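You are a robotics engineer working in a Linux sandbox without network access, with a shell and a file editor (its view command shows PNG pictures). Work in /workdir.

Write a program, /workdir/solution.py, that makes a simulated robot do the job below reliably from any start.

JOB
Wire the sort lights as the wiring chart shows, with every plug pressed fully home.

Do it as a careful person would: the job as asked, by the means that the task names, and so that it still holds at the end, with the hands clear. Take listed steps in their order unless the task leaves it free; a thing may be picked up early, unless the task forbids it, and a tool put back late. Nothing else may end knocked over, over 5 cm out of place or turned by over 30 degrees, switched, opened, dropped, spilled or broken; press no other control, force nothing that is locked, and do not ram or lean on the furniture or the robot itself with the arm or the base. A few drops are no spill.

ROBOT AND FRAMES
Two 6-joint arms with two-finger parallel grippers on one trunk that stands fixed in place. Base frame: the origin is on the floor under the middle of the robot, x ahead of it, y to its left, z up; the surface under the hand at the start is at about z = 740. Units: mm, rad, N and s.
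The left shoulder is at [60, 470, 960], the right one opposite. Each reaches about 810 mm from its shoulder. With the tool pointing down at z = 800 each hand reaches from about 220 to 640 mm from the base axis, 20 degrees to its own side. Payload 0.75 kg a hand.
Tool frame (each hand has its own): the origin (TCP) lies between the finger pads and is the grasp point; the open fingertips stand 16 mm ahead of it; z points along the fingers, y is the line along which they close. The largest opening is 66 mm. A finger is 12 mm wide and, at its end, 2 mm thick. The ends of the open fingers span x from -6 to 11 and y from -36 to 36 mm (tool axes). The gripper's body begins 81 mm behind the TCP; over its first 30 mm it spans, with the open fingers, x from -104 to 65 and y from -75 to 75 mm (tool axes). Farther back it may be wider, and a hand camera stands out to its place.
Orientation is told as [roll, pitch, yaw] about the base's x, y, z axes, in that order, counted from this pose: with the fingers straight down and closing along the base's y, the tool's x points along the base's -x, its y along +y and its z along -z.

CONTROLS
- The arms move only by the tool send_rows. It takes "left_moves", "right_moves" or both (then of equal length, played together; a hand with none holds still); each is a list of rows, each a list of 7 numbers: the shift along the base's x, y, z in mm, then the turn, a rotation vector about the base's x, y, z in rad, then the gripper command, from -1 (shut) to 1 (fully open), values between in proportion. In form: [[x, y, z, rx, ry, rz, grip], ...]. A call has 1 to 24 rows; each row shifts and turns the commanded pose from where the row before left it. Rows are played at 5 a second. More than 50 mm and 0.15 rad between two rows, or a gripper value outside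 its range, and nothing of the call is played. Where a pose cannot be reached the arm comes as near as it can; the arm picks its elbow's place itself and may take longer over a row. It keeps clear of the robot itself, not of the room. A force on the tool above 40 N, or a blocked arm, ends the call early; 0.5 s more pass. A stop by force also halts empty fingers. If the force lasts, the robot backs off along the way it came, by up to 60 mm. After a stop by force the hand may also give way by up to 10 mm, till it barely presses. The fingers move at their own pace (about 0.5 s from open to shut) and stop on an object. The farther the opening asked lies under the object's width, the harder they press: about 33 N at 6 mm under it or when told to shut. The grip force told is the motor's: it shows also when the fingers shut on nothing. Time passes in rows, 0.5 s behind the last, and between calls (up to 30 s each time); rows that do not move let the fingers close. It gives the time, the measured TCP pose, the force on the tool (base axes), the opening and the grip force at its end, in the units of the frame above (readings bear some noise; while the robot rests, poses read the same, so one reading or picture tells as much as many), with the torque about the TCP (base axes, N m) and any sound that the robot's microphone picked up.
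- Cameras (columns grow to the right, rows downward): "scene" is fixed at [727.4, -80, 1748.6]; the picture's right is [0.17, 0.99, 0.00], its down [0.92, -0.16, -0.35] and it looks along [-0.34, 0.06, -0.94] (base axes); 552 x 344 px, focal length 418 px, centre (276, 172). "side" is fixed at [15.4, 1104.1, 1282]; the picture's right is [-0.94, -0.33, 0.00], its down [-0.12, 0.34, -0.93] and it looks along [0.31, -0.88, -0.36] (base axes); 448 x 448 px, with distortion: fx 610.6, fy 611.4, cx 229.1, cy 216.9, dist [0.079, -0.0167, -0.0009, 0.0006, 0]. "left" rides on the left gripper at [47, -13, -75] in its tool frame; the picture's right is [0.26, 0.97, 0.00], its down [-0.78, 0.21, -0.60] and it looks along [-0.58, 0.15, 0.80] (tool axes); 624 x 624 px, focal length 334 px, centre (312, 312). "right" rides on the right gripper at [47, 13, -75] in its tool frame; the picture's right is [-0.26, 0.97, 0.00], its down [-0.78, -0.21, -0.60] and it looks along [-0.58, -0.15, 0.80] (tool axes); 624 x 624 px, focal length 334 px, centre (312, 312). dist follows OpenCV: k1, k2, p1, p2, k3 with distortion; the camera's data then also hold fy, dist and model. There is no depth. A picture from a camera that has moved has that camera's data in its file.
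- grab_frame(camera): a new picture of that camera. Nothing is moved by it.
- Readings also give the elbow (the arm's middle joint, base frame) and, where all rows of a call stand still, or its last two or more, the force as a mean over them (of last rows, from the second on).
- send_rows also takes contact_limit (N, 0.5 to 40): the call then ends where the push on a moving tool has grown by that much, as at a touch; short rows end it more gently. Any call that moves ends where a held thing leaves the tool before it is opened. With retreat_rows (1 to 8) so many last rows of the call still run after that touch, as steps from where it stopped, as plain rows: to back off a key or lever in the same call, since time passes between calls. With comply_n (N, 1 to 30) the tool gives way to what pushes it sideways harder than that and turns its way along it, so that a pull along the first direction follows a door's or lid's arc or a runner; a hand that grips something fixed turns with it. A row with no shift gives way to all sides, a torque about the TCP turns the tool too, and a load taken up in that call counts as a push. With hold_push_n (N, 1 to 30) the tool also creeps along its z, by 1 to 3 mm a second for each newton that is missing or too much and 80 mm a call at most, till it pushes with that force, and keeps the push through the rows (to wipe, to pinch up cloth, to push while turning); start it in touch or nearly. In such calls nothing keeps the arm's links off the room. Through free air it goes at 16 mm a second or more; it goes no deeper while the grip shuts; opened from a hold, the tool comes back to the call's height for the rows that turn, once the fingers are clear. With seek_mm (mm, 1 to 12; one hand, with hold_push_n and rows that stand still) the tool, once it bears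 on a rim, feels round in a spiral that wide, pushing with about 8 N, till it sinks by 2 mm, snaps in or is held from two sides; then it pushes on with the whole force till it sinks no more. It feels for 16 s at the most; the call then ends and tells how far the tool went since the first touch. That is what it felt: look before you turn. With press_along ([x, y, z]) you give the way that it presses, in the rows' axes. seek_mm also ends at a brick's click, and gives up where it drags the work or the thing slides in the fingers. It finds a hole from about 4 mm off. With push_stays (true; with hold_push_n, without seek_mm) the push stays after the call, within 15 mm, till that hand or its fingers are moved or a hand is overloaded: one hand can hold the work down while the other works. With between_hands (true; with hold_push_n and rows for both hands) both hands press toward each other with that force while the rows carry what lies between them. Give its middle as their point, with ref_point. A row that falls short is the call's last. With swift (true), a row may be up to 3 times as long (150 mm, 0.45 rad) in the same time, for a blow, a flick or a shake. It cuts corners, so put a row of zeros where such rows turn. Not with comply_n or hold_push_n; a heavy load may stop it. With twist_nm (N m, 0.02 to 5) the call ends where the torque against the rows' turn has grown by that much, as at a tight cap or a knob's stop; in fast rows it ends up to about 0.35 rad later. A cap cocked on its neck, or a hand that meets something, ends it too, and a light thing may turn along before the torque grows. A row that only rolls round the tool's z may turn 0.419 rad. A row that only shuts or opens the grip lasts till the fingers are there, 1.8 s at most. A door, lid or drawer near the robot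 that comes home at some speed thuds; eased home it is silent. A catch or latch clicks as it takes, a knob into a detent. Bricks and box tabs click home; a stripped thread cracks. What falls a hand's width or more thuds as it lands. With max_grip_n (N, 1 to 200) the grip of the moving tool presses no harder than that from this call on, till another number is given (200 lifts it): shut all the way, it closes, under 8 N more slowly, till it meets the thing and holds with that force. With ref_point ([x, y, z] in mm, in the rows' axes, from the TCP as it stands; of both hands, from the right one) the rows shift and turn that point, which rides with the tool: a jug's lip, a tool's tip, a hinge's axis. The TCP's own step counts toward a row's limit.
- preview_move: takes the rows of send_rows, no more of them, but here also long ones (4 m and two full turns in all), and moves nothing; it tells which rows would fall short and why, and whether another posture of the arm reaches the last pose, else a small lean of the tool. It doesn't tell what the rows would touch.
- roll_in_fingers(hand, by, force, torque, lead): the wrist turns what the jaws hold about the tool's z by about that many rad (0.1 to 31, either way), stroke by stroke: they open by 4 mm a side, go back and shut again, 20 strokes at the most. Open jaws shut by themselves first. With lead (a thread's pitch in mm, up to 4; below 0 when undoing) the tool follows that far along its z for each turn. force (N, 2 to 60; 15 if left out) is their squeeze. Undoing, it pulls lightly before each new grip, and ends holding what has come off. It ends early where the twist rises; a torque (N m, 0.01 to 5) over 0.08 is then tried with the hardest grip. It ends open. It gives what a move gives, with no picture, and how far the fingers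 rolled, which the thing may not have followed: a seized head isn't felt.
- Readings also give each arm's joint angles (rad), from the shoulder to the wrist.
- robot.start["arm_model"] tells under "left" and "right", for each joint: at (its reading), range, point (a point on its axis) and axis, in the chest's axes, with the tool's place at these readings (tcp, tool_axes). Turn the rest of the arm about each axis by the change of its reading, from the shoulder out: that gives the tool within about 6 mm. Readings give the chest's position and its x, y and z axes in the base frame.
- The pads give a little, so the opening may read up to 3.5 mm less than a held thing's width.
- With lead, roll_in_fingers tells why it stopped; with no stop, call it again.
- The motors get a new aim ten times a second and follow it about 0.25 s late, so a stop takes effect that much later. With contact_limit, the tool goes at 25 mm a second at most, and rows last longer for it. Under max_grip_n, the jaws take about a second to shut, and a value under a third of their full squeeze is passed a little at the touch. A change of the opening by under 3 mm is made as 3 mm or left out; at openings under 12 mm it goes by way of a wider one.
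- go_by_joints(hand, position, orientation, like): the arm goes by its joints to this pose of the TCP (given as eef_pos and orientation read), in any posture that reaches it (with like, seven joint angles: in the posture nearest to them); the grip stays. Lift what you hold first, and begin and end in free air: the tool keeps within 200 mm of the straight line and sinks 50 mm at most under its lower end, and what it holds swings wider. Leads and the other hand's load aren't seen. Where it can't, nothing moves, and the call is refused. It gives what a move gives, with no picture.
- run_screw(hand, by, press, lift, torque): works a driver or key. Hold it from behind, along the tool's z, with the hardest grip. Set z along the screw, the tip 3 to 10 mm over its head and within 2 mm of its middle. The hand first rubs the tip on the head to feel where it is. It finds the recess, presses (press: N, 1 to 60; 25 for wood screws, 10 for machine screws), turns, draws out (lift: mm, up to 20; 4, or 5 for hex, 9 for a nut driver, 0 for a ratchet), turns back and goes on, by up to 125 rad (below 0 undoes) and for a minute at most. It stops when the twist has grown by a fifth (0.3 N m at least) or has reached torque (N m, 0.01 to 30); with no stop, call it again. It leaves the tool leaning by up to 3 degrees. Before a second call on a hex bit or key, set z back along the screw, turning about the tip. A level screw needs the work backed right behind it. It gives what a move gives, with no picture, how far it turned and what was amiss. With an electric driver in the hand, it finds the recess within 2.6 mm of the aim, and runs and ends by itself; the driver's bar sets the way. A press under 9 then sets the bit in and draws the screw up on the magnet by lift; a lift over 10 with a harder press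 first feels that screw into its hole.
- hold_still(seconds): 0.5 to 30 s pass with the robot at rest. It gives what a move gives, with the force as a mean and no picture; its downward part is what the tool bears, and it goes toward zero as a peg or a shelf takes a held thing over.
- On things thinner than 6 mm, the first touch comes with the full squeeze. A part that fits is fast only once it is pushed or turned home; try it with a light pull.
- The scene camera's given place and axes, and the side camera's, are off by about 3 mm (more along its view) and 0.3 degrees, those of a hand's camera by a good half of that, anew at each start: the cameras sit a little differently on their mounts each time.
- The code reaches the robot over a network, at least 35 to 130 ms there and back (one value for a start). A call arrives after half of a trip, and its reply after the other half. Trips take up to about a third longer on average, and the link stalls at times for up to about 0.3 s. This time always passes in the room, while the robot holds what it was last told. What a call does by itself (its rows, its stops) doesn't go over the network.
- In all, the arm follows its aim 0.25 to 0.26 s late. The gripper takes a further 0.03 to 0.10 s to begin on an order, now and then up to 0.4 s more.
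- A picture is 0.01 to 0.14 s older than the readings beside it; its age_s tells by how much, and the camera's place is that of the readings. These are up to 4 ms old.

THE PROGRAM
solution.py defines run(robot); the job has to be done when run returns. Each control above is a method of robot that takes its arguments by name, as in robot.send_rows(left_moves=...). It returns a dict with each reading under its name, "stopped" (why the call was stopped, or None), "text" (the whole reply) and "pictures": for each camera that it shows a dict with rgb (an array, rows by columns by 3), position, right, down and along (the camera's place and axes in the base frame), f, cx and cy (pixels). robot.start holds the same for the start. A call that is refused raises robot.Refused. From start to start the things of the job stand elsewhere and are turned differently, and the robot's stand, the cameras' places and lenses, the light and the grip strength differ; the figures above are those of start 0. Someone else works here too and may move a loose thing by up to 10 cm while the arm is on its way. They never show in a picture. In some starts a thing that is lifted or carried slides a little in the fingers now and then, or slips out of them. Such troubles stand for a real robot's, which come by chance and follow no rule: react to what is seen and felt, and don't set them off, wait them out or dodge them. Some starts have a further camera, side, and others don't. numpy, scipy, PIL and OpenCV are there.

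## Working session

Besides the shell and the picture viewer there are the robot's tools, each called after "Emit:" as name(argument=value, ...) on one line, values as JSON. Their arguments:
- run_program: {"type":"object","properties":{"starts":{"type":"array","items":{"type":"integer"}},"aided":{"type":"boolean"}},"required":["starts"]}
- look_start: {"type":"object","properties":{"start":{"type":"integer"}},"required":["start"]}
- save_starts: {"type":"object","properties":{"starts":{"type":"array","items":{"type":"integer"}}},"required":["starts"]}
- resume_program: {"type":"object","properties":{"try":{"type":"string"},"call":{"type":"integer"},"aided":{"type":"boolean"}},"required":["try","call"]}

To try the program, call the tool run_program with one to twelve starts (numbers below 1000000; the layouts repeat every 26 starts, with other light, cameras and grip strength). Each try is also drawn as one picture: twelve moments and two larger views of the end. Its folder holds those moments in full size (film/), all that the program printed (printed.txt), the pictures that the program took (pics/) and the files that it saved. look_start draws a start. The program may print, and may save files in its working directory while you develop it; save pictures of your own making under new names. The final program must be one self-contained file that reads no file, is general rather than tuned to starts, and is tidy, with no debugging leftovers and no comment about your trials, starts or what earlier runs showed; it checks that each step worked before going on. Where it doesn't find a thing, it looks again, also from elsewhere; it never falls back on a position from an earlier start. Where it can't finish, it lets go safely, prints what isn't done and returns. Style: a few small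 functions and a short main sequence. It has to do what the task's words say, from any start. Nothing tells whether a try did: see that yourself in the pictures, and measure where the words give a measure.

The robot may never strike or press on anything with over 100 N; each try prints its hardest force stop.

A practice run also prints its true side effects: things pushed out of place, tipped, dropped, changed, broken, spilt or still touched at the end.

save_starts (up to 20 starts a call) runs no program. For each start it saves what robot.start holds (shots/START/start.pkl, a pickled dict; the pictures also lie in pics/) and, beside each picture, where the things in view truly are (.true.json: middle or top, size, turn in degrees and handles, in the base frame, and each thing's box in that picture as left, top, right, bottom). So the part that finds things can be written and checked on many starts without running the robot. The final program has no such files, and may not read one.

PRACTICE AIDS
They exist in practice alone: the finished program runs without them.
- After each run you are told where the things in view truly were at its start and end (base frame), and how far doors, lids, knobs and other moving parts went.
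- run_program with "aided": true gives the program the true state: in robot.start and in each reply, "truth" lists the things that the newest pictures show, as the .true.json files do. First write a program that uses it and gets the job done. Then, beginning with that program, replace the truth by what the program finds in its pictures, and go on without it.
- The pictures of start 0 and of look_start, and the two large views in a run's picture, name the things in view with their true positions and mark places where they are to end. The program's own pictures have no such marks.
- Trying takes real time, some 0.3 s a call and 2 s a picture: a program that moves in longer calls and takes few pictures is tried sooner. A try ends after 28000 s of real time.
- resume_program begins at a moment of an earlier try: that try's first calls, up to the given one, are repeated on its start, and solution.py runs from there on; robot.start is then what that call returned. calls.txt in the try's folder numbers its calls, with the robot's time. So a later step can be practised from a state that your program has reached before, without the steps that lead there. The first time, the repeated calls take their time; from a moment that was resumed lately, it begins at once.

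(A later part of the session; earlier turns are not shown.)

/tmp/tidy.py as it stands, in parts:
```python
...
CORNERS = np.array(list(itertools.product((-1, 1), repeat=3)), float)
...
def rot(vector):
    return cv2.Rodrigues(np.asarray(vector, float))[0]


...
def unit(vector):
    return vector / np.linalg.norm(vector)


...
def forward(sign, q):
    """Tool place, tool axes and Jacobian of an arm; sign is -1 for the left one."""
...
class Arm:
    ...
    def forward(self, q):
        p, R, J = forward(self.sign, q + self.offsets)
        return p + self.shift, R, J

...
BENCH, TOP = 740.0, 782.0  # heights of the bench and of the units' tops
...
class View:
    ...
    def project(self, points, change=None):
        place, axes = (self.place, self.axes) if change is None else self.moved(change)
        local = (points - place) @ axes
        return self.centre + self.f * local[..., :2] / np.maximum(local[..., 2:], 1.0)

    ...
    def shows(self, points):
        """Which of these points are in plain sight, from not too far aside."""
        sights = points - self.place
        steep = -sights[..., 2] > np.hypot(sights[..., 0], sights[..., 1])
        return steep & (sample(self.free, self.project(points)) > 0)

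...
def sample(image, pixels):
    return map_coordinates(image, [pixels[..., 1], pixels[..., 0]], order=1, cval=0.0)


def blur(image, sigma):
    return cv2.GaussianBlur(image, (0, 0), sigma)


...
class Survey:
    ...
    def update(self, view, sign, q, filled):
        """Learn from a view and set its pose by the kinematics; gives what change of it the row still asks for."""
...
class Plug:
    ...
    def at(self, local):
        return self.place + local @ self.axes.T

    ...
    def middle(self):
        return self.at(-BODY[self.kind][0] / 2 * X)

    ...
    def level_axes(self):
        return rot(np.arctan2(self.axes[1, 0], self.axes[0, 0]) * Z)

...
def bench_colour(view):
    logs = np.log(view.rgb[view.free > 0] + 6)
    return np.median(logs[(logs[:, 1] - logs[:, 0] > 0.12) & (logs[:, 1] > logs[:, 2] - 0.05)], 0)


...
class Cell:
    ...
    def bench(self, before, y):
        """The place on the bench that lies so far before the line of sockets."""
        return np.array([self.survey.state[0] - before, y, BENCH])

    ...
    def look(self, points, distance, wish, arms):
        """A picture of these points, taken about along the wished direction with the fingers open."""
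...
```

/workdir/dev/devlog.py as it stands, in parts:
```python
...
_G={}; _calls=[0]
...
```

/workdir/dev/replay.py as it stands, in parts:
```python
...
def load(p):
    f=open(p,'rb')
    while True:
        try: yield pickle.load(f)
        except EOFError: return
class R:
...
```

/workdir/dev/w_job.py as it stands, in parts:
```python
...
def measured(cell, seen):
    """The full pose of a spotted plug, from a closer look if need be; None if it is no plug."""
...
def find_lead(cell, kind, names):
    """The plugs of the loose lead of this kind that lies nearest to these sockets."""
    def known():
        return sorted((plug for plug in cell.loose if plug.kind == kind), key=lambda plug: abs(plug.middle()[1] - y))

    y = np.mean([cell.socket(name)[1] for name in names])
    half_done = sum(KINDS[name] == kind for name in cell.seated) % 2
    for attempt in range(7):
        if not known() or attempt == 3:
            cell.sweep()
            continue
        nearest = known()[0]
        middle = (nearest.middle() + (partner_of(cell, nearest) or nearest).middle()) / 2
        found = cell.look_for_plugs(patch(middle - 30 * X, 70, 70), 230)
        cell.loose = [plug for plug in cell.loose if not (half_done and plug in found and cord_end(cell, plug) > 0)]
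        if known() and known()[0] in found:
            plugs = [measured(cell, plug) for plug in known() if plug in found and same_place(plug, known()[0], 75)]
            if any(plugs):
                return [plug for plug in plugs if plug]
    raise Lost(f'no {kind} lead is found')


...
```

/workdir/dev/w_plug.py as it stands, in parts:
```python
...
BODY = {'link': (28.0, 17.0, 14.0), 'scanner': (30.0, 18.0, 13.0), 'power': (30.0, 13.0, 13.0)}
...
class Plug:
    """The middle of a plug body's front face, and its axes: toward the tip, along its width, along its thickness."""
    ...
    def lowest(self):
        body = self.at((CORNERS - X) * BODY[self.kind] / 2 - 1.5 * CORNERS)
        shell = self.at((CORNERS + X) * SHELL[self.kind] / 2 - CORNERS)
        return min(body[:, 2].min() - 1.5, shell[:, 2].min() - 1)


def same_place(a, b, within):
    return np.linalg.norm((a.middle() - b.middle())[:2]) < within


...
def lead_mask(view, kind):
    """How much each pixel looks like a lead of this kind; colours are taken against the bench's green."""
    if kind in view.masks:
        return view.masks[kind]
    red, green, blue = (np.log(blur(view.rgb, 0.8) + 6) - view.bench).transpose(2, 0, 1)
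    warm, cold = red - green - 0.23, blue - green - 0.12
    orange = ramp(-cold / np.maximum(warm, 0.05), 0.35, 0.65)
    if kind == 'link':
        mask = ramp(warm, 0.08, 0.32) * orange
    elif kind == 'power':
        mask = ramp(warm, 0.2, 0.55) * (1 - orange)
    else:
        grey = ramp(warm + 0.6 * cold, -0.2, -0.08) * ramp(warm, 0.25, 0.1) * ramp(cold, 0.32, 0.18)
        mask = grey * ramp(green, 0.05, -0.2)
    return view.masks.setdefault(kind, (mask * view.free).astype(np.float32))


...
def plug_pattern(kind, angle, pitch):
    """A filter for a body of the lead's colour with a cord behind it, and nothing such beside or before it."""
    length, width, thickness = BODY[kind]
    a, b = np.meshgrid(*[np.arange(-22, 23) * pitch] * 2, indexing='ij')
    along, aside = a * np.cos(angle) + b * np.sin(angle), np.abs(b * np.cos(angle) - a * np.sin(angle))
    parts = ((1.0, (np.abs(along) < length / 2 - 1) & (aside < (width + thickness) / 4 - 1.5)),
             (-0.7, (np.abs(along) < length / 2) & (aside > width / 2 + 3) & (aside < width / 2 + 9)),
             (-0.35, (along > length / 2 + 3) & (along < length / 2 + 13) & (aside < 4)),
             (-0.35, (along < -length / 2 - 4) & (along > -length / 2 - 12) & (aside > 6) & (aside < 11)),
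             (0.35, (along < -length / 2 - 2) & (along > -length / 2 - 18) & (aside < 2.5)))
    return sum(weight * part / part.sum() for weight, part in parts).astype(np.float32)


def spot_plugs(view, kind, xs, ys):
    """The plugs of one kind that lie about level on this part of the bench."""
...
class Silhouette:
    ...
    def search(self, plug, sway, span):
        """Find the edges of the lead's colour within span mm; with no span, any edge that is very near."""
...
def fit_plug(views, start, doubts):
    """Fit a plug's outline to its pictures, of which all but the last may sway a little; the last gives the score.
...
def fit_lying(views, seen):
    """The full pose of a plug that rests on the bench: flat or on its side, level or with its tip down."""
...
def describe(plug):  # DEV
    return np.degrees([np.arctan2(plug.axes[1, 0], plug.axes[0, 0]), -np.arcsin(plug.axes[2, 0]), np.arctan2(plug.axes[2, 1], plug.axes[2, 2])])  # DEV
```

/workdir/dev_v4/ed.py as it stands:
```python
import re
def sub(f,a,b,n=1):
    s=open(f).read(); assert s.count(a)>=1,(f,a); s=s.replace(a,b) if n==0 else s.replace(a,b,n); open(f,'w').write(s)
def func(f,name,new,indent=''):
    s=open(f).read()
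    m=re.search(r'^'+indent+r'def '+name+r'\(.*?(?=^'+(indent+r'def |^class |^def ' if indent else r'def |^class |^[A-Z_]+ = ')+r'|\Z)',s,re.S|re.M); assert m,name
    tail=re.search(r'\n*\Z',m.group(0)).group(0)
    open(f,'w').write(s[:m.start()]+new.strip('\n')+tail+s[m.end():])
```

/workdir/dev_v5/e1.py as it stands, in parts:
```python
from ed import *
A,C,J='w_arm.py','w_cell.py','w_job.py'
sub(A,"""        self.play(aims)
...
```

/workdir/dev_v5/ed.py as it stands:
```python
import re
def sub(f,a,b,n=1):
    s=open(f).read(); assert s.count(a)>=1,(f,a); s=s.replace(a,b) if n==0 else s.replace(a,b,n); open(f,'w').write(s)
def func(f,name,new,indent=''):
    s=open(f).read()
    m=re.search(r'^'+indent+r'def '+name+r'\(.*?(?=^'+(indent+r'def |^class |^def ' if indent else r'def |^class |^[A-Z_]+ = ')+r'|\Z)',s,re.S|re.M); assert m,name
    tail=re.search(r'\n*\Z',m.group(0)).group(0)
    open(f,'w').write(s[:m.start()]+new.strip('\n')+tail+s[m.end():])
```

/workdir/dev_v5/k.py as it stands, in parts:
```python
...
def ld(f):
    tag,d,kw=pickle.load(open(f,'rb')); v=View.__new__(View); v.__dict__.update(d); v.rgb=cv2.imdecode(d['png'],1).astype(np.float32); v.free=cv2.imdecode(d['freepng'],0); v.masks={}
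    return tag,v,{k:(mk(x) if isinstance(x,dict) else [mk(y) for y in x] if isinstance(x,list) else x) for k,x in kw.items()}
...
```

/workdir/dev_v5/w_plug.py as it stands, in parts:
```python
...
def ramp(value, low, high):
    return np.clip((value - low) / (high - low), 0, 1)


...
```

View /workdir/dev/a.png

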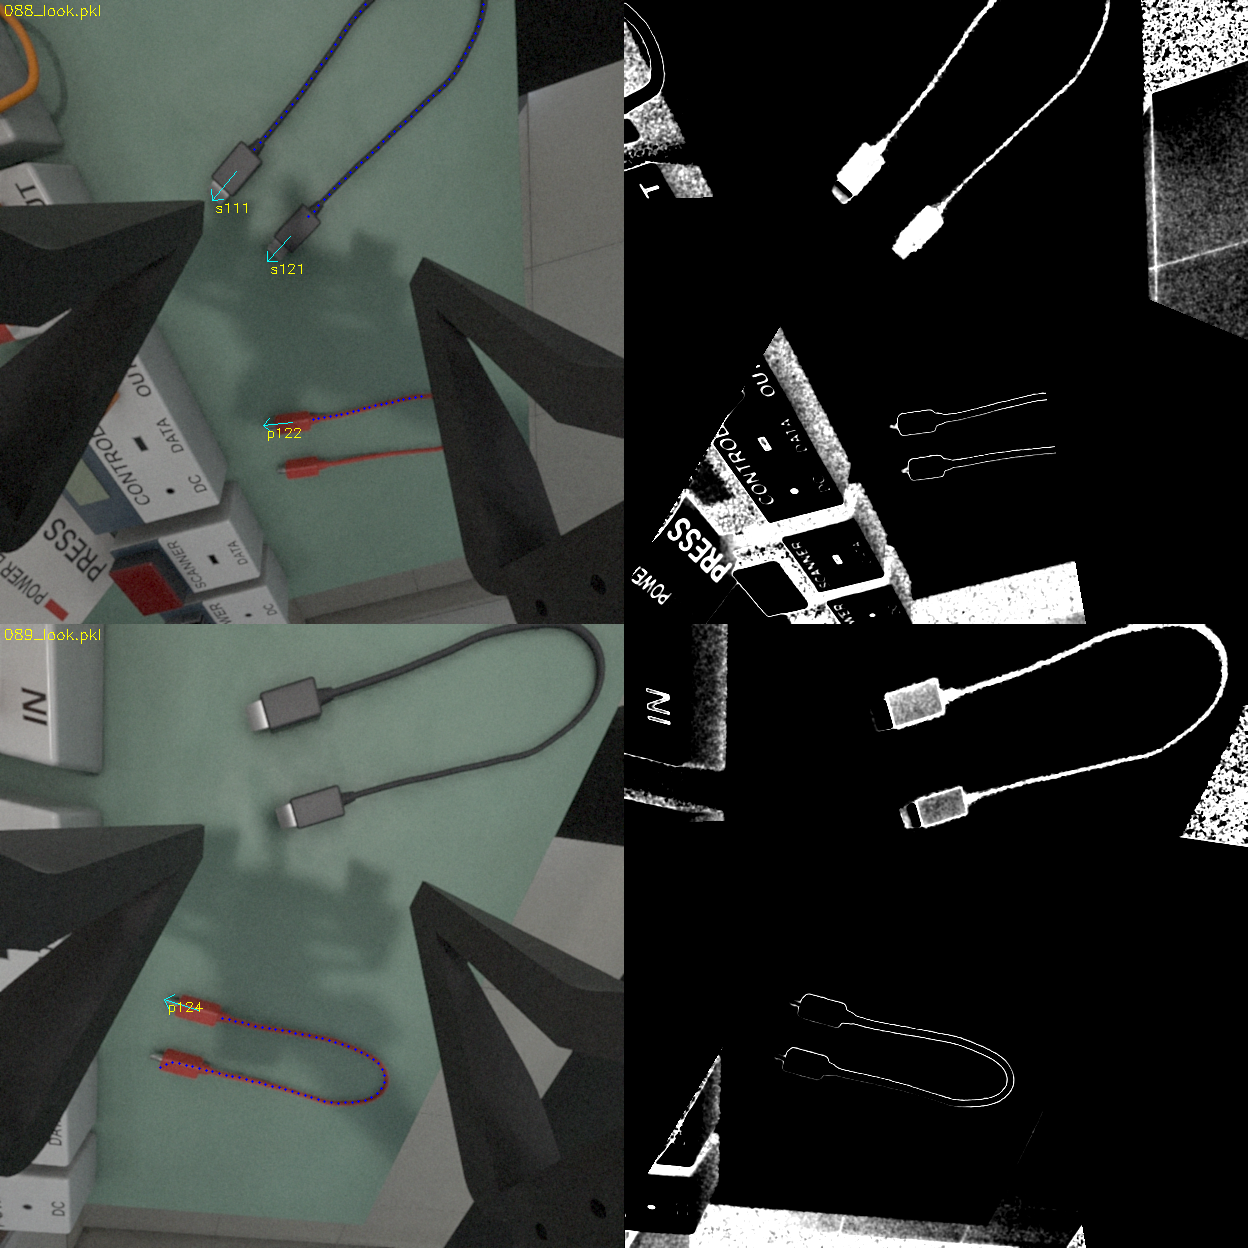

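```bash
cd /workdir/dev; cat > t_sc.py <<'EOF'
from k import *
import collections
rows=collections.defaultdict(list)
for f in sorted(glob.glob('/workdir/runs/03[02]*/keep/*.pkl')+glob.glob('/workdir/runs/02[67]*/keep/*.pkl')):
    tag,d,kw=pickle.load(open(f,'rb'))
    ps=kw.get('plugs',[])+([kw['plug']] if 'plug' in kw else [])
    ps=[p for p in ps if p['kind']=='scanner']
    if not ps: continue
    tag,v,kw=ld(f)
    L=np.log(blur(v.rgb,0.8)+6); g=(L-v.bench)[...,1]
    loc=bench_colour(v)[1]-v.bench[1]
    for p in map(mk,ps):
        pts=p.middle()+ (CORNERS*[9,4,0])@p.level_axes().T if tag in('look','near') else p.at(-15*X+CORNERS*[9,4,0])
        val=np.median(sample(g,v.project(pts)))
        rows[tag].append((val,loc,f[14:]))
for tag,r in rows.items():
    a=np.array([x[:2] for x in r]); a=a[np.isfinite(a).all(1)]
    print(tag,len(r),'abs',np.percentile(a[:,0],[1,10,50,90,97,100]).round(2),'loc',np.percentile(a[:,1],[0,10,50,90,100]).round(2),'rel',np.percentile(a[:,0]-a[:,1],[1,10,50,90,97,100]).round(2))
    for x in sorted(r,reverse=True)[:6]: print('   %.2f %.2f %s'%x)
EOF
python3 t_sc.py 2>&1 | grep -v Warn | tail -40
```

```text
look 604 abs [-1.28 -1.05 -0.63 -0.34 -0.26 -0.17] loc [-0.26 -0.12  0.    0.11  0.23] rel [-1.26 -1.01 -0.64 -0.33 -0.25 -0.15]
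   -0.17 0.13 030_start53/keep/011_look.pkl
   -0.18 0.09 026_start14/keep/052_look.pkl
   -0.19 0.10 030_start56/keep/011_look.pkl
   -0.20 0.15 030_start56/keep/096_look.pkl
   -0.21 0.05 027_start21/keep/063_look.pkl
   -0.23 -0.08 027_start33/keep/051_look.pkl
near 83 abs [-1.51 -1.32 -0.64 -0.35 -0.24  0.34] loc [-0.33 -0.18 -0.01  0.1   0.28] rel [-1.43 -1.2  -0.59 -0.34 -0.11  0.11]
   0.34 0.24 026_start14/keep/088_near.pkl
   -0.05 -0.03 032_start64/keep/110_near.pkl
   -0.23 0.11 027_start18/keep/074_near.pkl
   -0.24 0.07 030_start58/keep/070_near.pkl
   -0.26 0.07 027_start17/keep/076_near.pkl
   -0.30 0.05 030_start60/keep/078_near.pkl
held 63 abs [-2.05 -1.92 -1.8  -1.54 -1.46 -1.42] loc [-1.75 -1.26 -0.48 -0.16  0.19] rel [-1.77 -1.57 -1.27 -0.58 -0.25 -0.12]
   -1.42 -0.37 030_start56/keep/133_held.pkl
   -1.44 -0.63 026_start14/keep/095_held.pkl
   -1.46 -0.89 030_start53/keep/083_held.pkl
   -1.48 -0.73 027_start18/keep/088_held.pkl
   -1.50 -0.14 027_start17/keep/077_held.pkl
   -1.51 -0.24 027_start51/keep/092_held.pkl
stand 227 abs [-1.53 -1.43 -1.29 -1.07 -0.88 -0.78] loc [-0.99 -0.58 -0.33 -0.12  0.18] rel [-1.18 -1.07 -0.96 -0.73 -0.5  -0.3 ]
   -0.78 -0.01 026_start14/keep/127_stand.pkl
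   -0.80 0.04 027_start17/keep/111_stand.pkl
   -0.82 0.01 027_start21/keep/115_stand.pkl
   -0.85 -0.05 027_start51/keep/117_stand.pkl
   -0.87 -0.23 030_start60/keep/081_stand.pkl
   -0.87 -0.10 026_start16/keep/110_stand.pkl
```

```bash
cd /workdir/dev; cat > t_sc2.py <<'EOF'
from k import *
import w_plug, multiprocessing as mp
def mask(view,shift):
    red, green, blue = (np.log(blur(view.rgb, 0.8) + 6) - view.bench).transpose(2, 0, 1)
    warm, cold = red - green - 0.23, blue - green - 0.12
    grey = ramp(warm + 0.6 * cold, -0.2, -0.08) * ramp(warm, 0.25, 0.1) * ramp(cold, 0.32, 0.18)
    return (grey * ramp(green + shift*view.axes[2,2], 0.05, -0.2)*view.free).astype(np.float32)
def job(f):
    cv2.setNumThreads(1)
    tag,v,kw=ld(f); out=[]
    import re
    txt=open(os.path.dirname(f)+'/../log.txt').read()
    m=re.search(r'KEEP %d look\nlook \[(\S+) (\S+)'%int(os.path.basename(f)[:3]),txt)
    y=float(m.group(2))
    rows=[float(a) for a in re.findall(r'CARRY .*?\[(\S+) \S+ 740',txt)]; row=rows[0]+215
    xs, ys = np.arange(row - 330, row - 10, 1.5), y + np.arange(-240, 240, 1.5)
    for s in (0,.15,.3):
        v.masks={'scanner':mask(v,s)}
        found=[p for p in spot_plugs(v,'scanner',xs,ys) if v.shows(p.middle() + CORNERS * [14, 14, 0]).all() and abs(p.middle()[1] - ys.mean()) < 220 and 35 < row - p.middle()[0] < 300]
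        out.append([(p.middle()[:2].round(),round(p.score,2),round(fit_lying([v],p).score,2) if np.linalg.norm(p.middle()-v.place)<330 else -1) for p in found])
    return f,out
if __name__=='__main__':
    fs=sorted(glob.glob('/workdir/runs/03[02]*/keep/*look.pkl'))
    with mp.Pool(2) as P: R=P.map(job,fs,4)
    pickle.dump(R,open('/tmp/sc2.pkl','wb'))
    for i in range(3):
        fit=np.array([x[2] for f,o in R for x in o[i] if x[2]>=0]); sc=np.array([x[1] for f,o in R for x in o[i]])
        print(i,len(sc),np.percentile(sc,[5,25,50]),len(fit),np.percentile(fit,[5,10,25,50]),(fit<.6).sum())
    for f,o in R:
        if len({len(x) for x in o})>1: print(f[14:],*[' '.join('%d,%d:%.2f/%.2f'%(*a,b,c) for a,b,c in x)+' | ' for x in o])
EOF
time python3 t_sc2.py 2>&1 | tail -50
```

```text
0 254 [0.99 1.11 1.16] 249 [0.434 0.46  0.52  0.65 ] 93
1 263 [0.981 1.105 1.16 ] 258 [0.42 0.45 0.49 0.56] 147
2 261 [0.99 1.12 1.18] 256 [0.42  0.44  0.48  0.545] 171
030_start52/keep/011_look.pkl 426,-39:1.19/0.74 |  426,-39:1.19/0.71 418,14:1.15/0.84 |  426,-42:1.15/0.66 418,14:1.08/0.84 | 
030_start52/keep/097_look.pkl 423,15:1.21/0.47 |  424,15:1.23/0.51 426,-38:1.19/0.79 |  424,15:1.23/0.51 430,-36:1.14/0.51 | 
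030_start53/keep/011_look.pkl 342,34:1.03/0.85 |  342,32:1.12/0.85 369,-10:1.00/0.81 |  369,-10:1.11/0.89 344,34:1.05/0.86 | 
030_start56/keep/049_look.pkl 394,127:0.92/0.49 |   |   | 
030_start56/keep/110_look.pkl  |  438,93:0.96/0.41 |  438,93:1.00/0.41 | 
030_start56/keep/113_look.pkl 409,131:1.11/0.30 |   |   | 
030_start56/keep/125_look.pkl 400,132:1.08/0.62 |  409,136:1.14/0.46 430,85:1.04/0.72 |  409,136:1.16/0.46 430,87:1.03/0.68 | 
030_start60/keep/071_look.pkl 444,68:0.98/0.38 |  444,68:0.99/0.36 438,120:0.94/0.42 |  444,68:0.99/0.38 438,120:0.94/0.42 | 
032_start62/keep/041_look.pkl 385,140:1.16/0.86 |  390,140:1.14/0.50 372,88:0.97/0.34 |  393,140:1.23/0.53 372,88:1.00/0.35 | 
032_start64/keep/013_look.pkl 438,16:1.00/0.82 |  438,16:0.95/0.78 |   | 
032_start64/keep/016_look.pkl  |  437,24:0.94/0.60 |  437,24:0.96/0.60 | 
032_start82/keep/003_look.pkl 402,135:1.02/0.87 |  430,87:1.06/0.82 402,135:0.98/0.59 |  430,87:1.02/0.83 402,135:0.98/0.58 | 
032_start82/keep/070_look.pkl 404,134:1.16/0.77 |  406,131:1.13/0.59 |   | 
032_start82/keep/089_look.pkl  |  430,88:1.21/0.72 404,133:1.00/0.82 |  430,88:1.15/0.72 410,136:1.09/0.54 | 
real	2m35.174s
user	4m47.939s
sys	0m9.610s
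```

```bash
cd /workdir/dev; cp -r /workdir/dev /workdir/dev_v6 2>/dev/null; python3 - <<'EOF'
from ed import *
func('w_plug.py','fit_lying','''
def fit_lying(views, seen):
    """The full pose of a plug that rests on the bench: flat or on its side, level or with its tip down."""
    def doubts(plug):
        return [(plug.lowest() - BENCH) / 2.0, plug.axes[2, 0] / 0.3, plug.axes[2, 1] * plug.axes[2, 2] / 0.2]

    sight, fits = unit(seen.middle() - views[0].place), []
    rolls = (0.0,) if seen.kind == 'power' else (0.0, np.pi / 2)
    backs = (0, 6) if seen.kind == 'scanner' else (0,)  # the shell of a grey plug may have been taken for its body
    for roll, pitch, back in itertools.product(rolls, (0.0, 0.35), backs):
        start = Plug(seen.kind, 0 * X, seen.level_axes() @ rot(pitch * Y) @ rot(roll * X))
        start.place = seen.middle() - start.middle() - back * seen.axes[:, 0]
        start.place = start.place + sight * (BENCH - start.lowest()) / sight[2]
        fits.append(fit_plug(views, start, doubts))
    LOG('  lying', *[f'{p.score:.2f} {p.middle()[2]:.0f} {describe(p).round()}' for p in fits])  # DEV
    return max(fits, key=lambda plug: plug.score - 0.05 * abs(plug.axes[2, 1]))
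''')
EOF
time python3 t_sc2.py 2>&1 | tail -50
```

```text
0 254 [0.99 1.11 1.16] 249 [0.54 0.6  0.72 0.79] 23
1 263 [0.981 1.105 1.16 ] 258 [0.4985 0.59   0.71   0.79  ] 30
2 261 [0.99 1.12 1.18] 256 [0.495  0.59   0.7075 0.79  ] 29
030_start52/keep/011_look.pkl 426,-39:1.19/0.74 |  426,-39:1.19/0.71 418,14:1.15/0.84 |  426,-42:1.15/0.73 418,14:1.08/0.84 | 
030_start52/keep/097_look.pkl 423,15:1.21/0.80 |  424,15:1.23/0.80 426,-38:1.19/0.79 |  424,15:1.23/0.80 430,-36:1.14/0.70 | 
030_start53/keep/011_look.pkl 342,34:1.03/0.85 |  342,32:1.12/0.85 369,-10:1.00/0.88 |  369,-10:1.11/0.89 344,34:1.05/0.86 | 
030_start56/keep/049_look.pkl 394,127:0.92/0.49 |   |   | 
030_start56/keep/110_look.pkl  |  438,93:0.96/0.49 |  438,93:1.00/0.41 | 
030_start56/keep/113_look.pkl 409,131:1.11/0.80 |   |   | 
030_start56/keep/125_look.pkl 400,132:1.08/0.62 |  409,136:1.14/0.77 430,85:1.04/0.72 |  409,136:1.16/0.84 430,87:1.03/0.68 | 
030_start60/keep/071_look.pkl 444,68:0.98/0.38 |  444,68:0.99/0.36 438,120:0.94/0.65 |  444,68:0.99/0.38 438,120:0.94/0.65 | 
032_start62/keep/041_look.pkl 385,140:1.16/0.86 |  390,140:1.14/0.83 372,88:0.97/0.40 |  393,140:1.23/0.83 372,88:1.00/0.35 | 
032_start64/keep/013_look.pkl 438,16:1.00/0.82 |  438,16:0.95/0.78 |   | 
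032_start64/keep/016_look.pkl  |  437,24:0.94/0.77 |  437,24:0.96/0.77 | 
032_start82/keep/003_look.pkl 402,135:1.02/0.87 |  430,87:1.06/0.82 402,135:0.98/0.59 |  430,87:1.02/0.83 402,135:0.98/0.63 | 
032_start82/keep/070_look.pkl 404,134:1.16/0.79 |  406,131:1.13/0.59 |   | 
032_start82/keep/089_look.pkl  |  430,88:1.21/0.72 404,133:1.00/0.82 |  430,88:1.15/0.72 410,136:1.09/0.81 | 
real	2m57.922s
user	5m37.555s
sys	0m9.676s
```

```bash
cd /workdir/dev; python3 - <<'EOF'
from ed import *
sub('w_plug.py',"""    length, width, thickness = BODY[kind]
    a, b = np.meshgrid""","""    length, width, thickness = BODY[kind]
    front = length / 2 + (7 if kind == 'scanner' else 0)
    a, b = np.meshgrid""")
sub('w_plug.py',"(along > length / 2 + 3) & (along < length / 2 + 13) & (aside < 4)","(along > front + 3) & (along < front + 13) & (aside < 4)")
EOF
sed -i 's/for s in (0,.15,.3)/for s in (0,.15,.25)/' t_sc2.py; time python3 t_sc2.py 2>&1 | tail -50
```

```text
0 256 [0.99 1.13 1.19] 251 [0.52 0.6  0.72 0.8 ] 23
1 266 [0.99 1.14 1.2 ] 261 [0.5  0.6  0.72 0.79] 26
2 265 [1.   1.14 1.21] 260 [0.48   0.6    0.7175 0.8   ] 25
030_start52/keep/011_look.pkl 426,-39:1.19/0.74 |  426,-39:1.20/0.71 418,14:1.15/0.84 |  426,-39:1.20/0.73 418,14:1.15/0.84 | 
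030_start52/keep/097_look.pkl 421,15:1.22/0.80 |  423,15:1.25/0.80 426,-38:1.22/0.79 |  423,15:1.25/0.80 426,-38:1.23/0.78 | 
030_start53/keep/011_look.pkl 342,34:1.05/0.85 |  344,34:1.19/0.86 369,-10:1.01/0.88 |  344,34:1.18/0.86 369,-10:1.17/0.89 | 
030_start56/keep/110_look.pkl  |  438,93:0.96/0.49 |  438,93:0.99/0.41 | 
030_start56/keep/113_look.pkl 408,131:1.12/0.81 |   |   | 
030_start56/keep/125_look.pkl 403,133:1.10/0.84 |  409,136:1.14/0.77 428,88:1.09/0.74 |  409,136:1.15/0.84 428,88:1.09/0.70 | 
030_start60/keep/071_look.pkl 444,68:0.99/0.38 |  444,68:1.00/0.36 438,120:0.94/0.65 |  444,68:1.00/0.38 438,120:0.94/0.65 | 
032_start62/keep/041_look.pkl 385,140:1.16/0.86 |  385,140:1.17/0.84 372,88:0.97/0.40 |  391,140:1.21/0.83 372,88:1.01/0.35 | 
032_start64/keep/106_look.pkl 380,-54:1.21/0.86 |  426,-11:1.22/0.87 380,-54:1.21/0.84 |  425,-11:1.24/0.86 380,-54:1.21/0.85 | 
032_start82/keep/003_look.pkl 404,133:1.07/0.88 |  430,87:1.14/0.82 404,133:1.05/0.88 |  430,87:1.14/0.83 404,133:1.03/0.87 | 
032_start82/keep/089_look.pkl  |  430,88:1.23/0.72 404,133:1.15/0.82 |  430,88:1.24/0.72 404,133:1.22/0.82 | 
032_start86/keep/004_look.pkl 431,67:1.22/0.64 |  431,67:1.22/0.63 |   | 
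real	3m0.057s
user	5m40.558s
sys	0m9.571s
```

```bash
cd /workdir/dev; python3 - <<'EOF'
from ed import *
sub('w_plug.py',"        mask = grey * ramp(green, 0.05, -0.2)\n","        mask = grey * ramp(green + 0.18 * view.axes[2, 2], 0.05, -0.2)  # faces seen from above are lit more brightly\n")
sub('w_job.py',"""        if known() and known()[0] in found:
            plugs = [measured(cell, plug) for plug in known() if plug in found and same_place(plug, known()[0], 75)]
            if any(plugs):
                return [plug for plug in plugs if plug]
""","""        left = known()
        if left and left[0] in found:
            plugs = [measured(cell, plug) for plug in left if plug in found and same_place(plug, left[0], 75)]
            if any(plugs):
                return [plug for plug in plugs if plug]
""")
EOF
cat replay.py | head -40; cat > t_rec.py <<'EOF'
from k import *
import sys
f=open(sys.argv[1],'rb'); lo,hi=int(sys.argv[2]),int(sys.argv[3]); n=0
import devlog; devlog._G.update(globals())
while n<=hi:
    u=pickle.Unpickler(f); u.persistent_load=lambda _:None
    k,kw,r=u.load()
    if n>=lo and isinstance(r,dict) and k!='grab_frame':
        s='right'; q=np.delete(r[s+'_joint angles'],2); p,R,_=forward(1,q); F=np.array(r[s+'_force']); T=np.array(r[s+'_ft_torque'])
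        print(n,k[:4],'t%.1f'%r['time_s'],p.round(),'z',R[:,2].round(2),'x',R[:,0].round(2),'F',F.round(),'Ft',(R.T@F).round(),'r',(R.T@np.cross(F,T)*1000/(F@F)).round(),'op',round(r[s+'_opening']),(r['stopped'] or '')[:10])
    n+=1
EOF
python3 t_rec.py ../runs/032_start64/record.pkl 704 790
```

```text
import sys,pickle,importlib.util,numpy as np,glob,time
sys.path.insert(0,'/workdir/dev'); import devlog
def load(p):
    f=open(p,'rb')
    while True:
        try: yield pickle.load(f)
        except EOFError: return
class R:
    class Refused(Exception): pass
    def __init__(s,p): s.it=load(p); s.start=next(s.it)[2]; s.n=0; s.worst=0
    def __getattr__(s,k):
        def f(**kw):
            name,old,r=next(s.it); s.n+=1
            assert name==k and set(old)==set(kw),(s.n,name,k)
            for a in kw:
                if isinstance(kw[a],str): assert kw[a]==old[a],(s.n,kw,old)
                else:
                    assert np.shape(kw[a])==np.shape(old[a]),(s.n,kw,old)
                    d=np.abs(np.array(kw[a])-old[a]).max(); s.worst=max(s.worst,d); assert d<0.3,(s.n,d,kw,old)
            if isinstance(r,str): raise s.Refused(r)
            return r
        return f
spec=importlib.util.spec_from_file_location('m',sys.argv[1]); m=importlib.util.module_from_spec(spec); spec.loader.exec_module(m)
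r=R(glob.glob(f'/workdir/runs/{sys.argv[2]}*/record.pkl')[0]); np.random.seed(1); t=time.time()
try: m.run(r)
finally: print('calls',r.n,'worst',r.worst,'left',len(list(r.it)),'cpu',time.time()-t)
704 send t815.1 [ 545. -332.  813.] z [ 0.93  0.04 -0.36] x [-0.36  0.05 -0.93] F [-7.  1.  5.] Ft [-2.  2. -8.] r [ 7. -4. -2.] op 16 
705 send t815.9 [ 546. -332.  813.] z [ 0.93  0.05 -0.36] x [-0.36  0.04 -0.93] F [-8.  1.  7.] Ft [ -4.   2. -10.] r [-20.  -7.   6.] op 16 
706 send t816.7 [ 546. -333.  813.] z [ 0.93  0.05 -0.36] x [-0.36  0.04 -0.93] F [-10.   1.  10.] Ft [ -5.   2. -13.] r [-20. -10.   7.] op 16 
707 send t817.7 [ 547. -332.  812.] z [ 0.93  0.05 -0.36] x [-0.36  0.03 -0.93] F [-11.  -4.  14.] Ft [ -9.  -3. -16.] r [-12.  -8.   8.] op 16 
708 send t818.7 [ 547. -332.  813.] z [ 0.93  0.05 -0.36] x [-0.36  0.03 -0.93] F [-10.  -4.  20.] Ft [-16.  -3. -17.] r [-14. -10.  15.] op 16 
709 send t819.6 [ 547. -331.  812.] z [ 0.93  0.05 -0.36] x [-0.36  0.02 -0.93] F [-2.  0. -1.] Ft [ 2.  0. -2.] r [-75. -12. -77.] op 16 
710 send t821.0 [ 541. -331.  836.] z [ 0.93  0.06 -0.36] x [-0.36  0.03 -0.93] F [ 6.  6. -8.] Ft [5. 5. 9.] r [ 9.  0. -6.] op 16 
711 send t822.5 [ 527. -321.  889.] z [ 0.92  0.08 -0.38] x [-0.38 -0.   -0.93] F [  9.   9. -11.] Ft [ 7.  8. 13.] r [ 1. -0. -0.] op 16 
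712 go_b t823.3 [ 528. -321.  893.] z [ 0.92  0.08 -0.37] x [-0.37  0.01 -0.93] F [  1.   6. -10.] Ft [9. 6. 5.] r [-15.  -1.  29.] op 16 
713 go_b t824.9 [ 484. -313.  868.] z [ 0.66  0.23 -0.72] x [-0.75  0.08 -0.66] F [-1.  4. -6.] Ft [5. 2. 5.] r [ 18.  -3. -17.] op 16 
714 go_b t826.4 [ 445. -302.  845.] z [ 0.25  0.23 -0.94] x [-0.97  0.05 -0.24] F [-1.  4. -1.] Ft [2. 4. 1.] r [ 57. -19.  -7.] op 16 
715 go_b t827.8 [ 421. -286.  827.] z [-0.2   0.06 -0.98] x [-0.98  0.04  0.2 ] F [22. 15.  0.] Ft [-21.  16.  -4.] r [11. 20. 26.] op 16 
716 send t828.8 [ 419. -288.  826.] z [-0.21  0.05 -0.98] x [-0.98  0.05  0.21] F [23. 14.  0.] Ft [-21.  15.  -5.] r [12. 24. 24.] op 34 
717 send t830.3 [ 426. -288.  871.] z [-0.22  0.05 -0.98] x [-0.97  0.09  0.22] F [14.  8. -2.] Ft [-14.   9.  -1.] r [12. 17. -7.] op 46 stopped in
718 go_b t831.9 [ 444. -276.  910.] z [-0.16 -0.03 -0.99] x [-0.95 -0.26  0.16] F [18. 12. -6.] Ft [-21.   6.   3.] r [ 6. 21. -5.] op 36 stopped (r
719 send t832.7 [ 444. -276.  910.] z [-0.16 -0.03 -0.99] x [-0.95 -0.26  0.16] F [18. 11. -6.] Ft [-21.   6.   3.] r [ 6. 22. -4.] op 36 
720 go_b t834.2 [ 446. -275.  915.] z [-0.15 -0.05 -0.99] x [-0.94 -0.31  0.16] F [  9.   7. -12.] Ft [-13.   3.  10.] r [ 7. 32. -2.] op 36 stopped (r
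721 send t835.0 [ 446. -275.  915.] z [-0.15 -0.05 -0.99] x [-0.94 -0.31  0.16] F [  9.   7. -12.] Ft [-12.   4.  11.] r [ 9. 33. -2.] op 36 
722 go_b t836.4 [ 449. -273.  919.] z [-0.14 -0.06 -0.99] x [-0.92 -0.36  0.16] F [ 13.   8. -10.] Ft [-16.   3.   7.] r [ 4. 28. -1.] op 36 stopped (r
723 send t837.2 [ 449. -274.  919.] z [-0.14 -0.06 -0.99] x [-0.92 -0.36  0.16] F [11.  7. -8.] Ft [-14.   2.   6.] r [13. 26. 19.] op 36 
724 go_b t838.7 [ 448. -276.  919.] z [-0.15 -0.08 -0.99] x [-0.91 -0.37  0.16] F [ 10.   6. -10.] Ft [-14.   2.   8.] r [ 6. 30.  2.] op 36 stopped (r
725 send t839.5 [ 448. -276.  919.] z [-0.15 -0.08 -0.99] x [-0.92 -0.37  0.16] F [ 10.   7. -10.] Ft [-14.   3.   8.] r [ 7. 32.  2.] op 36 
726 go_b t840.9 [ 448. -276.  919.] z [-0.15 -0.08 -0.99] x [-0.91 -0.37  0.16] F [ 10.   7. -10.] Ft [-14.   2.   8.] r [ 6. 33.  0.] op 36 stopped (r
727 send t841.7 [ 448. -276.  919.] z [-0.15 -0.08 -0.99] x [-0.91 -0.37  0.16] F [ 11.   7. -11.] Ft [-15.   3.   9.] r [ 5. 30. -2.] op 36 
728 go_b t843.2 [ 448. -276.  919.] z [-0.14 -0.08 -0.99] x [-0.91 -0.38  0.16] F [ 11.   8. -10.] Ft [-15.   3.   8.] r [ 5. 30. -3.] op 36 stopped (r
729 send t844.0 [ 448. -276.  919.] z [-0.14 -0.08 -0.99] x [-0.91 -0.38  0.16] F [ 11.   8. -10.] Ft [-15.   3.   8.] r [ 7. 30.  1.] op 36 
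730 go_b t846.0 [ 469. -271.  894.] z [ 0.23  0.35 -0.91] x [-0.93 -0.21 -0.31] F [ 9.  4. -1.] Ft [-9.  1.  4.] r [ -9.  -4. -17.] op 35 
731 go_b t847.4 [ 488. -269.  869.] z [ 0.57  0.31 -0.76] x [-0.8  -0.01 -0.61] F [ 3. -1.  2.] Ft [-3. -1. -0.] r [  7.  -4. -38.] op 35 
732 go_b t848.9 [ 508. -267.  847.] z [ 0.81  0.01 -0.58] x [-0.58  0.   -0.81] F [-6. -4.  3.] Ft [ 1. -4. -7.] r [13. 15. -8.] op 35 
733 send t849.9 [ 509. -267.  846.] z [ 0.82  0.01 -0.58] x [-0.58  0.   -0.82] F [-4. -3.  3.] Ft [-0. -3. -6.] r [ 24.  16. -11.] op 30 
735 send t852.0 [ 536. -267.  812.] z [ 0.81  0.02 -0.58] x [-0.58  0.01 -0.81] F [-7. -3.  4.] Ft [ 1. -3. -8.] r [-21. -17.   4.] op 30 
736 send t852.9 [ 539. -266.  810.] z [ 0.81  0.01 -0.58] x [-0.58  0.   -0.81] F [-5. -4.  4.] Ft [-0. -4. -7.] r [ 21.  17. -11.] op 30 
737 send t853.7 [ 541. -267.  809.] z [ 0.81  0.01 -0.58] x [-0.58  0.   -0.81] F [-6. -4.  4.] Ft [ 0. -4. -8.] r [ 8.  6. -3.] op 30 
738 send t854.9 [ 547. -264.  802.] z [ 0.81  0.01 -0.58] x [-0.58  0.01 -0.81] F [-7. -2.  4.] Ft [ 1. -2. -8.] r [-17. -18.   3.] op 30 
739 send t855.9 [ 549. -266.  803.] z [ 0.81  0.01 -0.58] x [-0.58  0.01 -0.81] F [-12.  -5.   8.] Ft [  1.  -5. -14.] r [-6. -6.  2.] op 16 
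740 send t856.8 [ 549. -266.  803.] z [ 0.81  0.01 -0.59] x [-0.59  0.01 -0.81] F [  3.   2. -10.] Ft [7. 2. 8.] r [ 14. -11.  -9.] op 16 
741 send t857.8 [ 549. -265.  803.] z [ 0.81  0.01 -0.59] x [-0.59  0.   -0.81] F [  5.   3. -16.] Ft [10.  3. 13.] r [12. -4. -8.] op 16 
742 send t858.8 [ 549. -266.  803.] z [ 0.81  0.01 -0.59] x [-0.59 -0.   -0.81] F [  3.   4. -17.] Ft [12.  3. 13.] r [-0. 10. -2.] op 16 
743 send t859.9 [ 549. -265.  805.] z [ 0.81  0.   -0.59] x [-0.59 -0.01 -0.81] F [  6.   3. -18.] Ft [10.  3. 15.] r [ -5. -12.   6.] op 16 
744 send t860.9 [ 549. -264.  805.] z [ 0.81  0.01 -0.59] x [-0.59 -0.02 -0.81] F [ -1.   3. -17.] Ft [14.  3.  9.] r [-10.   2.  15.] op 16 
745 send t861.9 [ 549. -265.  806.] z [ 0.81  0.01 -0.58] x [-0.58 -0.02 -0.81] F [  2.   3. -19.] Ft [14.  3. 13.] r [-22.  -0.  24.] op 16 
746 send t862.9 [ 549. -265.  805.] z [ 0.81  0.01 -0.59] x [-0.59 -0.03 -0.81] F [  1.   3. -19.] Ft [15.  3. 12.] r [-17. -10.  24.] op 16 
747 send t863.9 [ 549. -265.  806.] z [ 0.81  0.01 -0.58] x [-0.58 -0.03 -0.81] F [ -1.   1. -22.] Ft [18.  1. 12.] r [-18.  -2.  27.] op 16 
748 send t864.9 [ 550. -264.  807.] z [ 0.82  0.01 -0.58] x [-0.58 -0.04 -0.82] F [ -3.  -1. -20.] Ft [18. -1.  9.] r [-15.   1.  30.] op 16 
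749 send t865.9 [ 552. -264.  811.] z [ 0.83  0.   -0.56] x [-0.56 -0.05 -0.83] F [ -2.   2. -19.] Ft [17.  3.  8.] r [-11.  -3.  23.] op 16 
750 send t867.1 [ 564. -261.  849.] z [ 0.88  0.01 -0.48] x [-0.48 -0.06 -0.88] F [  0.   3. -11.] Ft [9. 4. 5.] r [-11.   1.  18.] op 16 
751 send t868.6 [ 548. -261.  859.] z [ 0.83 -0.01 -0.55] x [-0.55 -0.1  -0.83] F [ 20.  14. -26.] Ft [ 9. 15. 31.] r [ 3.  8. -5.] op 16 
752 go_b t869.3 [ 548. -261.  861.] z [ 0.83 -0.   -0.55] x [-0.55 -0.1  -0.83] F [ 0.  0. -1.] Ft [1. 0. 1.] r [-13.  76.  -4.] op 16 stopped (r
753 go_b t871.5 [ 534. -261.  863.] z [ 0.78 -0.02 -0.62] x [-0.62 -0.15 -0.77] F [2. 0. 0.] Ft [-1. -0.  1.] r [-30.  55. -40.] op 16 stopped (r
754 send t872.9 [ 534. -261.  863.] z [ 0.78 -0.03 -0.62] x [-0.62 -0.15 -0.77] F [1. 0. 0.] Ft [-1.  0.  1.] r [-34. -38. -39.] op 32 
755 send t874.9 [ 520. -261.  863.] z [ 0.75 -0.05 -0.66] x [-0.66 -0.14 -0.74] F [ 4.  2. -3.] Ft [-0.  2.  5.] r [ 35. 163. -53.] op 32 stopped in
756 go_b t876.9 [ 514. -209.  868.] z [ 0.73  0.24 -0.64] x [-0.46 -0.54 -0.71] F [ 22.   4. -11.] Ft [-4. -5. 24.] r [ 9. 31.  9.] op 30 stopped (r
757 send t878.7 [ 521. -222.  868.] z [ 0.74  0.2  -0.65] x [-0.51 -0.46 -0.72] F [ 8.  2. -5.] Ft [-1. -1.  9.] r [16. 67.  7.] op 31 
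758 send t880.5 [ 520. -227.  870.] z [ 0.73  0.17 -0.67] x [-0.54 -0.46 -0.7 ] F [10.  2. -7.] Ft [-2. -0. 12.] r [16. 75.  4.] op 31 stopped in
759 go_b t882.2 [ 519. -230.  869.] z [ 0.7   0.25 -0.67] x [-0.46 -0.57 -0.68] F [ 19.   7. -10.] Ft [-6. -2. 22.] r [ 9. 51.  8.] op 31 stopped (r
760 send t883.5 [ 521. -231.  870.] z [ 0.71  0.24 -0.67] x [-0.47 -0.55 -0.69] F [15.  8. -7.] Ft [-6.  1. 17.] r [12. 48.  3.] op 31 
761 send t885.0 [ 521. -236.  869.] z [ 0.69  0.22 -0.69] x [-0.5  -0.54 -0.67] F [ 17.   9. -10.] Ft [-7.  1. 20.] r [ 8. 72. -1.] op 31 stopped in
762 go_b t886.7 [ 519. -234.  865.] z [ 0.66  0.27 -0.7 ] x [-0.44 -0.61 -0.66] F [ 21.  11. -12.] Ft [-8. -1. 25.] r [ 4. 51.  4.] op 31 stopped (r
763 send t887.5 [ 520. -234.  865.] z [ 0.66  0.27 -0.7 ] x [-0.44 -0.61 -0.66] F [ 20.   9. -11.] Ft [-8. -2. 23.] r [ 6. 47.  6.] op 31 
764 send t888.6 [ 520. -235.  866.] z [ 0.66  0.26 -0.71] x [-0.49 -0.57 -0.66] F [ 21.  12. -11.] Ft [-9.  0. 24.] r [ 2. 60.  1.] op 31 stopped in
765 go_b t890.1 [ 519. -235.  863.] z [ 0.64  0.29 -0.71] x [-0.44 -0.62 -0.65] F [ 22.  14. -12.] Ft [-10.  -0.  26.] r [ 6. 48.  3.] op 31 stopped (r
766 send t890.9 [ 519. -234.  863.] z [ 0.64  0.29 -0.71] x [-0.44 -0.61 -0.65] F [ 21.  12. -12.] Ft [-9. -1. 25.] r [ 3. 48.  4.] op 31 
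767 send t892.0 [ 520. -234.  864.] z [ 0.64  0.29 -0.71] x [-0.47 -0.59 -0.66] F [ 20.  11. -11.] Ft [-9. -1. 24.] r [-1. 61.  3.] op 31 stopped in
768 go_b t893.5 [ 520. -233.  864.] z [ 0.63  0.33 -0.71] x [-0.43 -0.61 -0.66] F [ 20.  11. -12.] Ft [-8. -2. 25.] r [ 5. 49.  6.] op 31 stopped (r
769 send t894.3 [ 521. -233.  864.] z [ 0.63  0.32 -0.71] x [-0.43 -0.61 -0.66] F [ 21.  11. -11.] Ft [-9. -3. 24.] r [ 7. 44.  8.] op 31 
770 send t896.7 [ 519. -235.  863.] z [ 0.63  0.31 -0.71] x [-0.47 -0.57 -0.67] F [ 21.  15. -12.] Ft [-10.   1.  26.] r [ 4. 59. -1.] op 31 stopped in
771 go_b t898.2 [ 518. -232.  865.] z [ 0.61  0.36 -0.71] x [-0.41 -0.62 -0.67] F [ 29.  17. -14.] Ft [-13.  -5.  34.] r [ 4. 35.  6.] op 31 stopped (r
772 send t899.0 [ 522. -231.  866.] z [ 0.62  0.36 -0.7 ] x [-0.42 -0.6  -0.68] F [ 20.  11. -12.] Ft [-7. -3. 24.] r [10. 39.  7.] op 31 
773 send t900.4 [ 522. -232.  866.] z [ 0.62  0.34 -0.71] x [-0.46 -0.57 -0.68] F [ 20.  12. -11.] Ft [-8. -2. 24.] r [ 6. 40.  4.] op 31 stopped in
774 go_b t901.9 [ 521. -233.  865.] z [ 0.61  0.35 -0.71] x [-0.46 -0.58 -0.67] F [ 19.  12. -10.] Ft [-9. -2. 23.] r [ 4. 42.  5.] op 31 stopped (r
775 send t902.7 [ 521. -233.  865.] z [ 0.61  0.35 -0.71] x [-0.46 -0.57 -0.68] F [19. 10. -9.] Ft [-9. -3. 22.] r [ 4. 40.  7.] op 31 
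776 send t903.8 [ 523. -236.  866.] z [ 0.61  0.33 -0.72] x [-0.49 -0.55 -0.68] F [17. 10. -9.] Ft [-7. -1. 20.] r [ 2. 45.  3.] op 31 stopped in
777 go_b t905.3 [ 514. -233.  862.] z [ 0.49  0.39 -0.78] x [-0.58 -0.52 -0.63] F [ 32.  16. -17.] Ft [-16.  -8.  35.] r [-5. 31.  4.] op 29 stopped (r
778 send t907.2 [ 523. -231.  865.] z [ 0.54  0.38 -0.75] x [-0.57 -0.5  -0.66] F [ 8.  6. -8.] Ft [-3. -0. 13.] r [ 3. 47.  1.] op 30 
779 send t908.7 [ 519. -234.  864.] z [ 0.54  0.37 -0.76] x [-0.6  -0.45 -0.66] F [ 11.   8. -10.] Ft [-3. -0. 17.] r [ 4. 47.  1.] op 30 stopped in
780 go_b t910.3 [ 512. -233.  858.] z [ 0.46  0.38 -0.81] x [-0.66 -0.46 -0.59] F [ 18.  10. -13.] Ft [-9. -4. 22.] r [-9. 38.  3.] op 30 stopped (r
781 send t912.2 [ 516. -234.  860.] z [ 0.48  0.38 -0.79] x [-0.67 -0.43 -0.61] F [12.  5. -8.] Ft [-5. -3. 14.] r [-9. 32.  3.] op 30 
782 send t913.6 [ 513. -239.  856.] z [ 0.47  0.36 -0.81] x [-0.71 -0.39 -0.58] F [ 11.   7. -10.] Ft [-4. -1. 16.] r [-9. 39. -1.] op 30 stopped in
783 go_b t915.2 [ 506. -234.  853.] z [ 0.39  0.36 -0.85] x [-0.73 -0.44 -0.52] F [ 21.  10. -14.] Ft [-13.  -5.  24.] r [-16.  29.  -2.] op 30 stopped (r
784 send t917.1 [ 511. -235.  854.] z [ 0.41  0.36 -0.84] x [-0.74 -0.41 -0.53] F [ 9.  5. -8.] Ft [-4. -1. 12.] r [-24.  39.  -4.] op 30 
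785 send t918.5 [ 507. -240.  850.] z [ 0.4   0.34 -0.85] x [-0.78 -0.36 -0.51] F [ 12.   6. -10.] Ft [-6. -1. 15.] r [-23.  32.  -7.] op 30 stopped in
786 go_b t920.1 [ 501. -237.  848.] z [ 0.34  0.33 -0.88] x [-0.78 -0.42 -0.46] F [ 18.   8. -12.] Ft [-12.  -3.  19.] r [-21.  22. -10.] op 30 stopped (r
787 send t921.9 [ 504. -237.  848.] z [ 0.35  0.33 -0.88] x [-0.79 -0.4  -0.47] F [ 6.  3. -5.] Ft [-4. -1.  7.] r [-32.  10. -14.] op 30 
788 send t923.0 [ 481. -245.  907.] z [ 0.31  0.32 -0.9 ] x [-0.78 -0.45 -0.43] F [ 7.  4. -4.] Ft [-5. -1.  7.] r [20.  4. 15.] op 32 
789 go_b t925.0 [ 374. -287.  891.] z [-0.15 -0.23 -0.96] x [-0.48 -0.83  0.28] F [-4. -5. -2.] Ft [6. 1. 3.] r [ 4. -8. -5.] op 32 
790 send t926.8 [ 375. -287.  892.] z [-0.15 -0.23 -0.96] x [-0.48 -0.83  0.28] F [2. 1. 0.] Ft [-1. -1. -1.] r [ 24.  -5. -48.] op 66 
```

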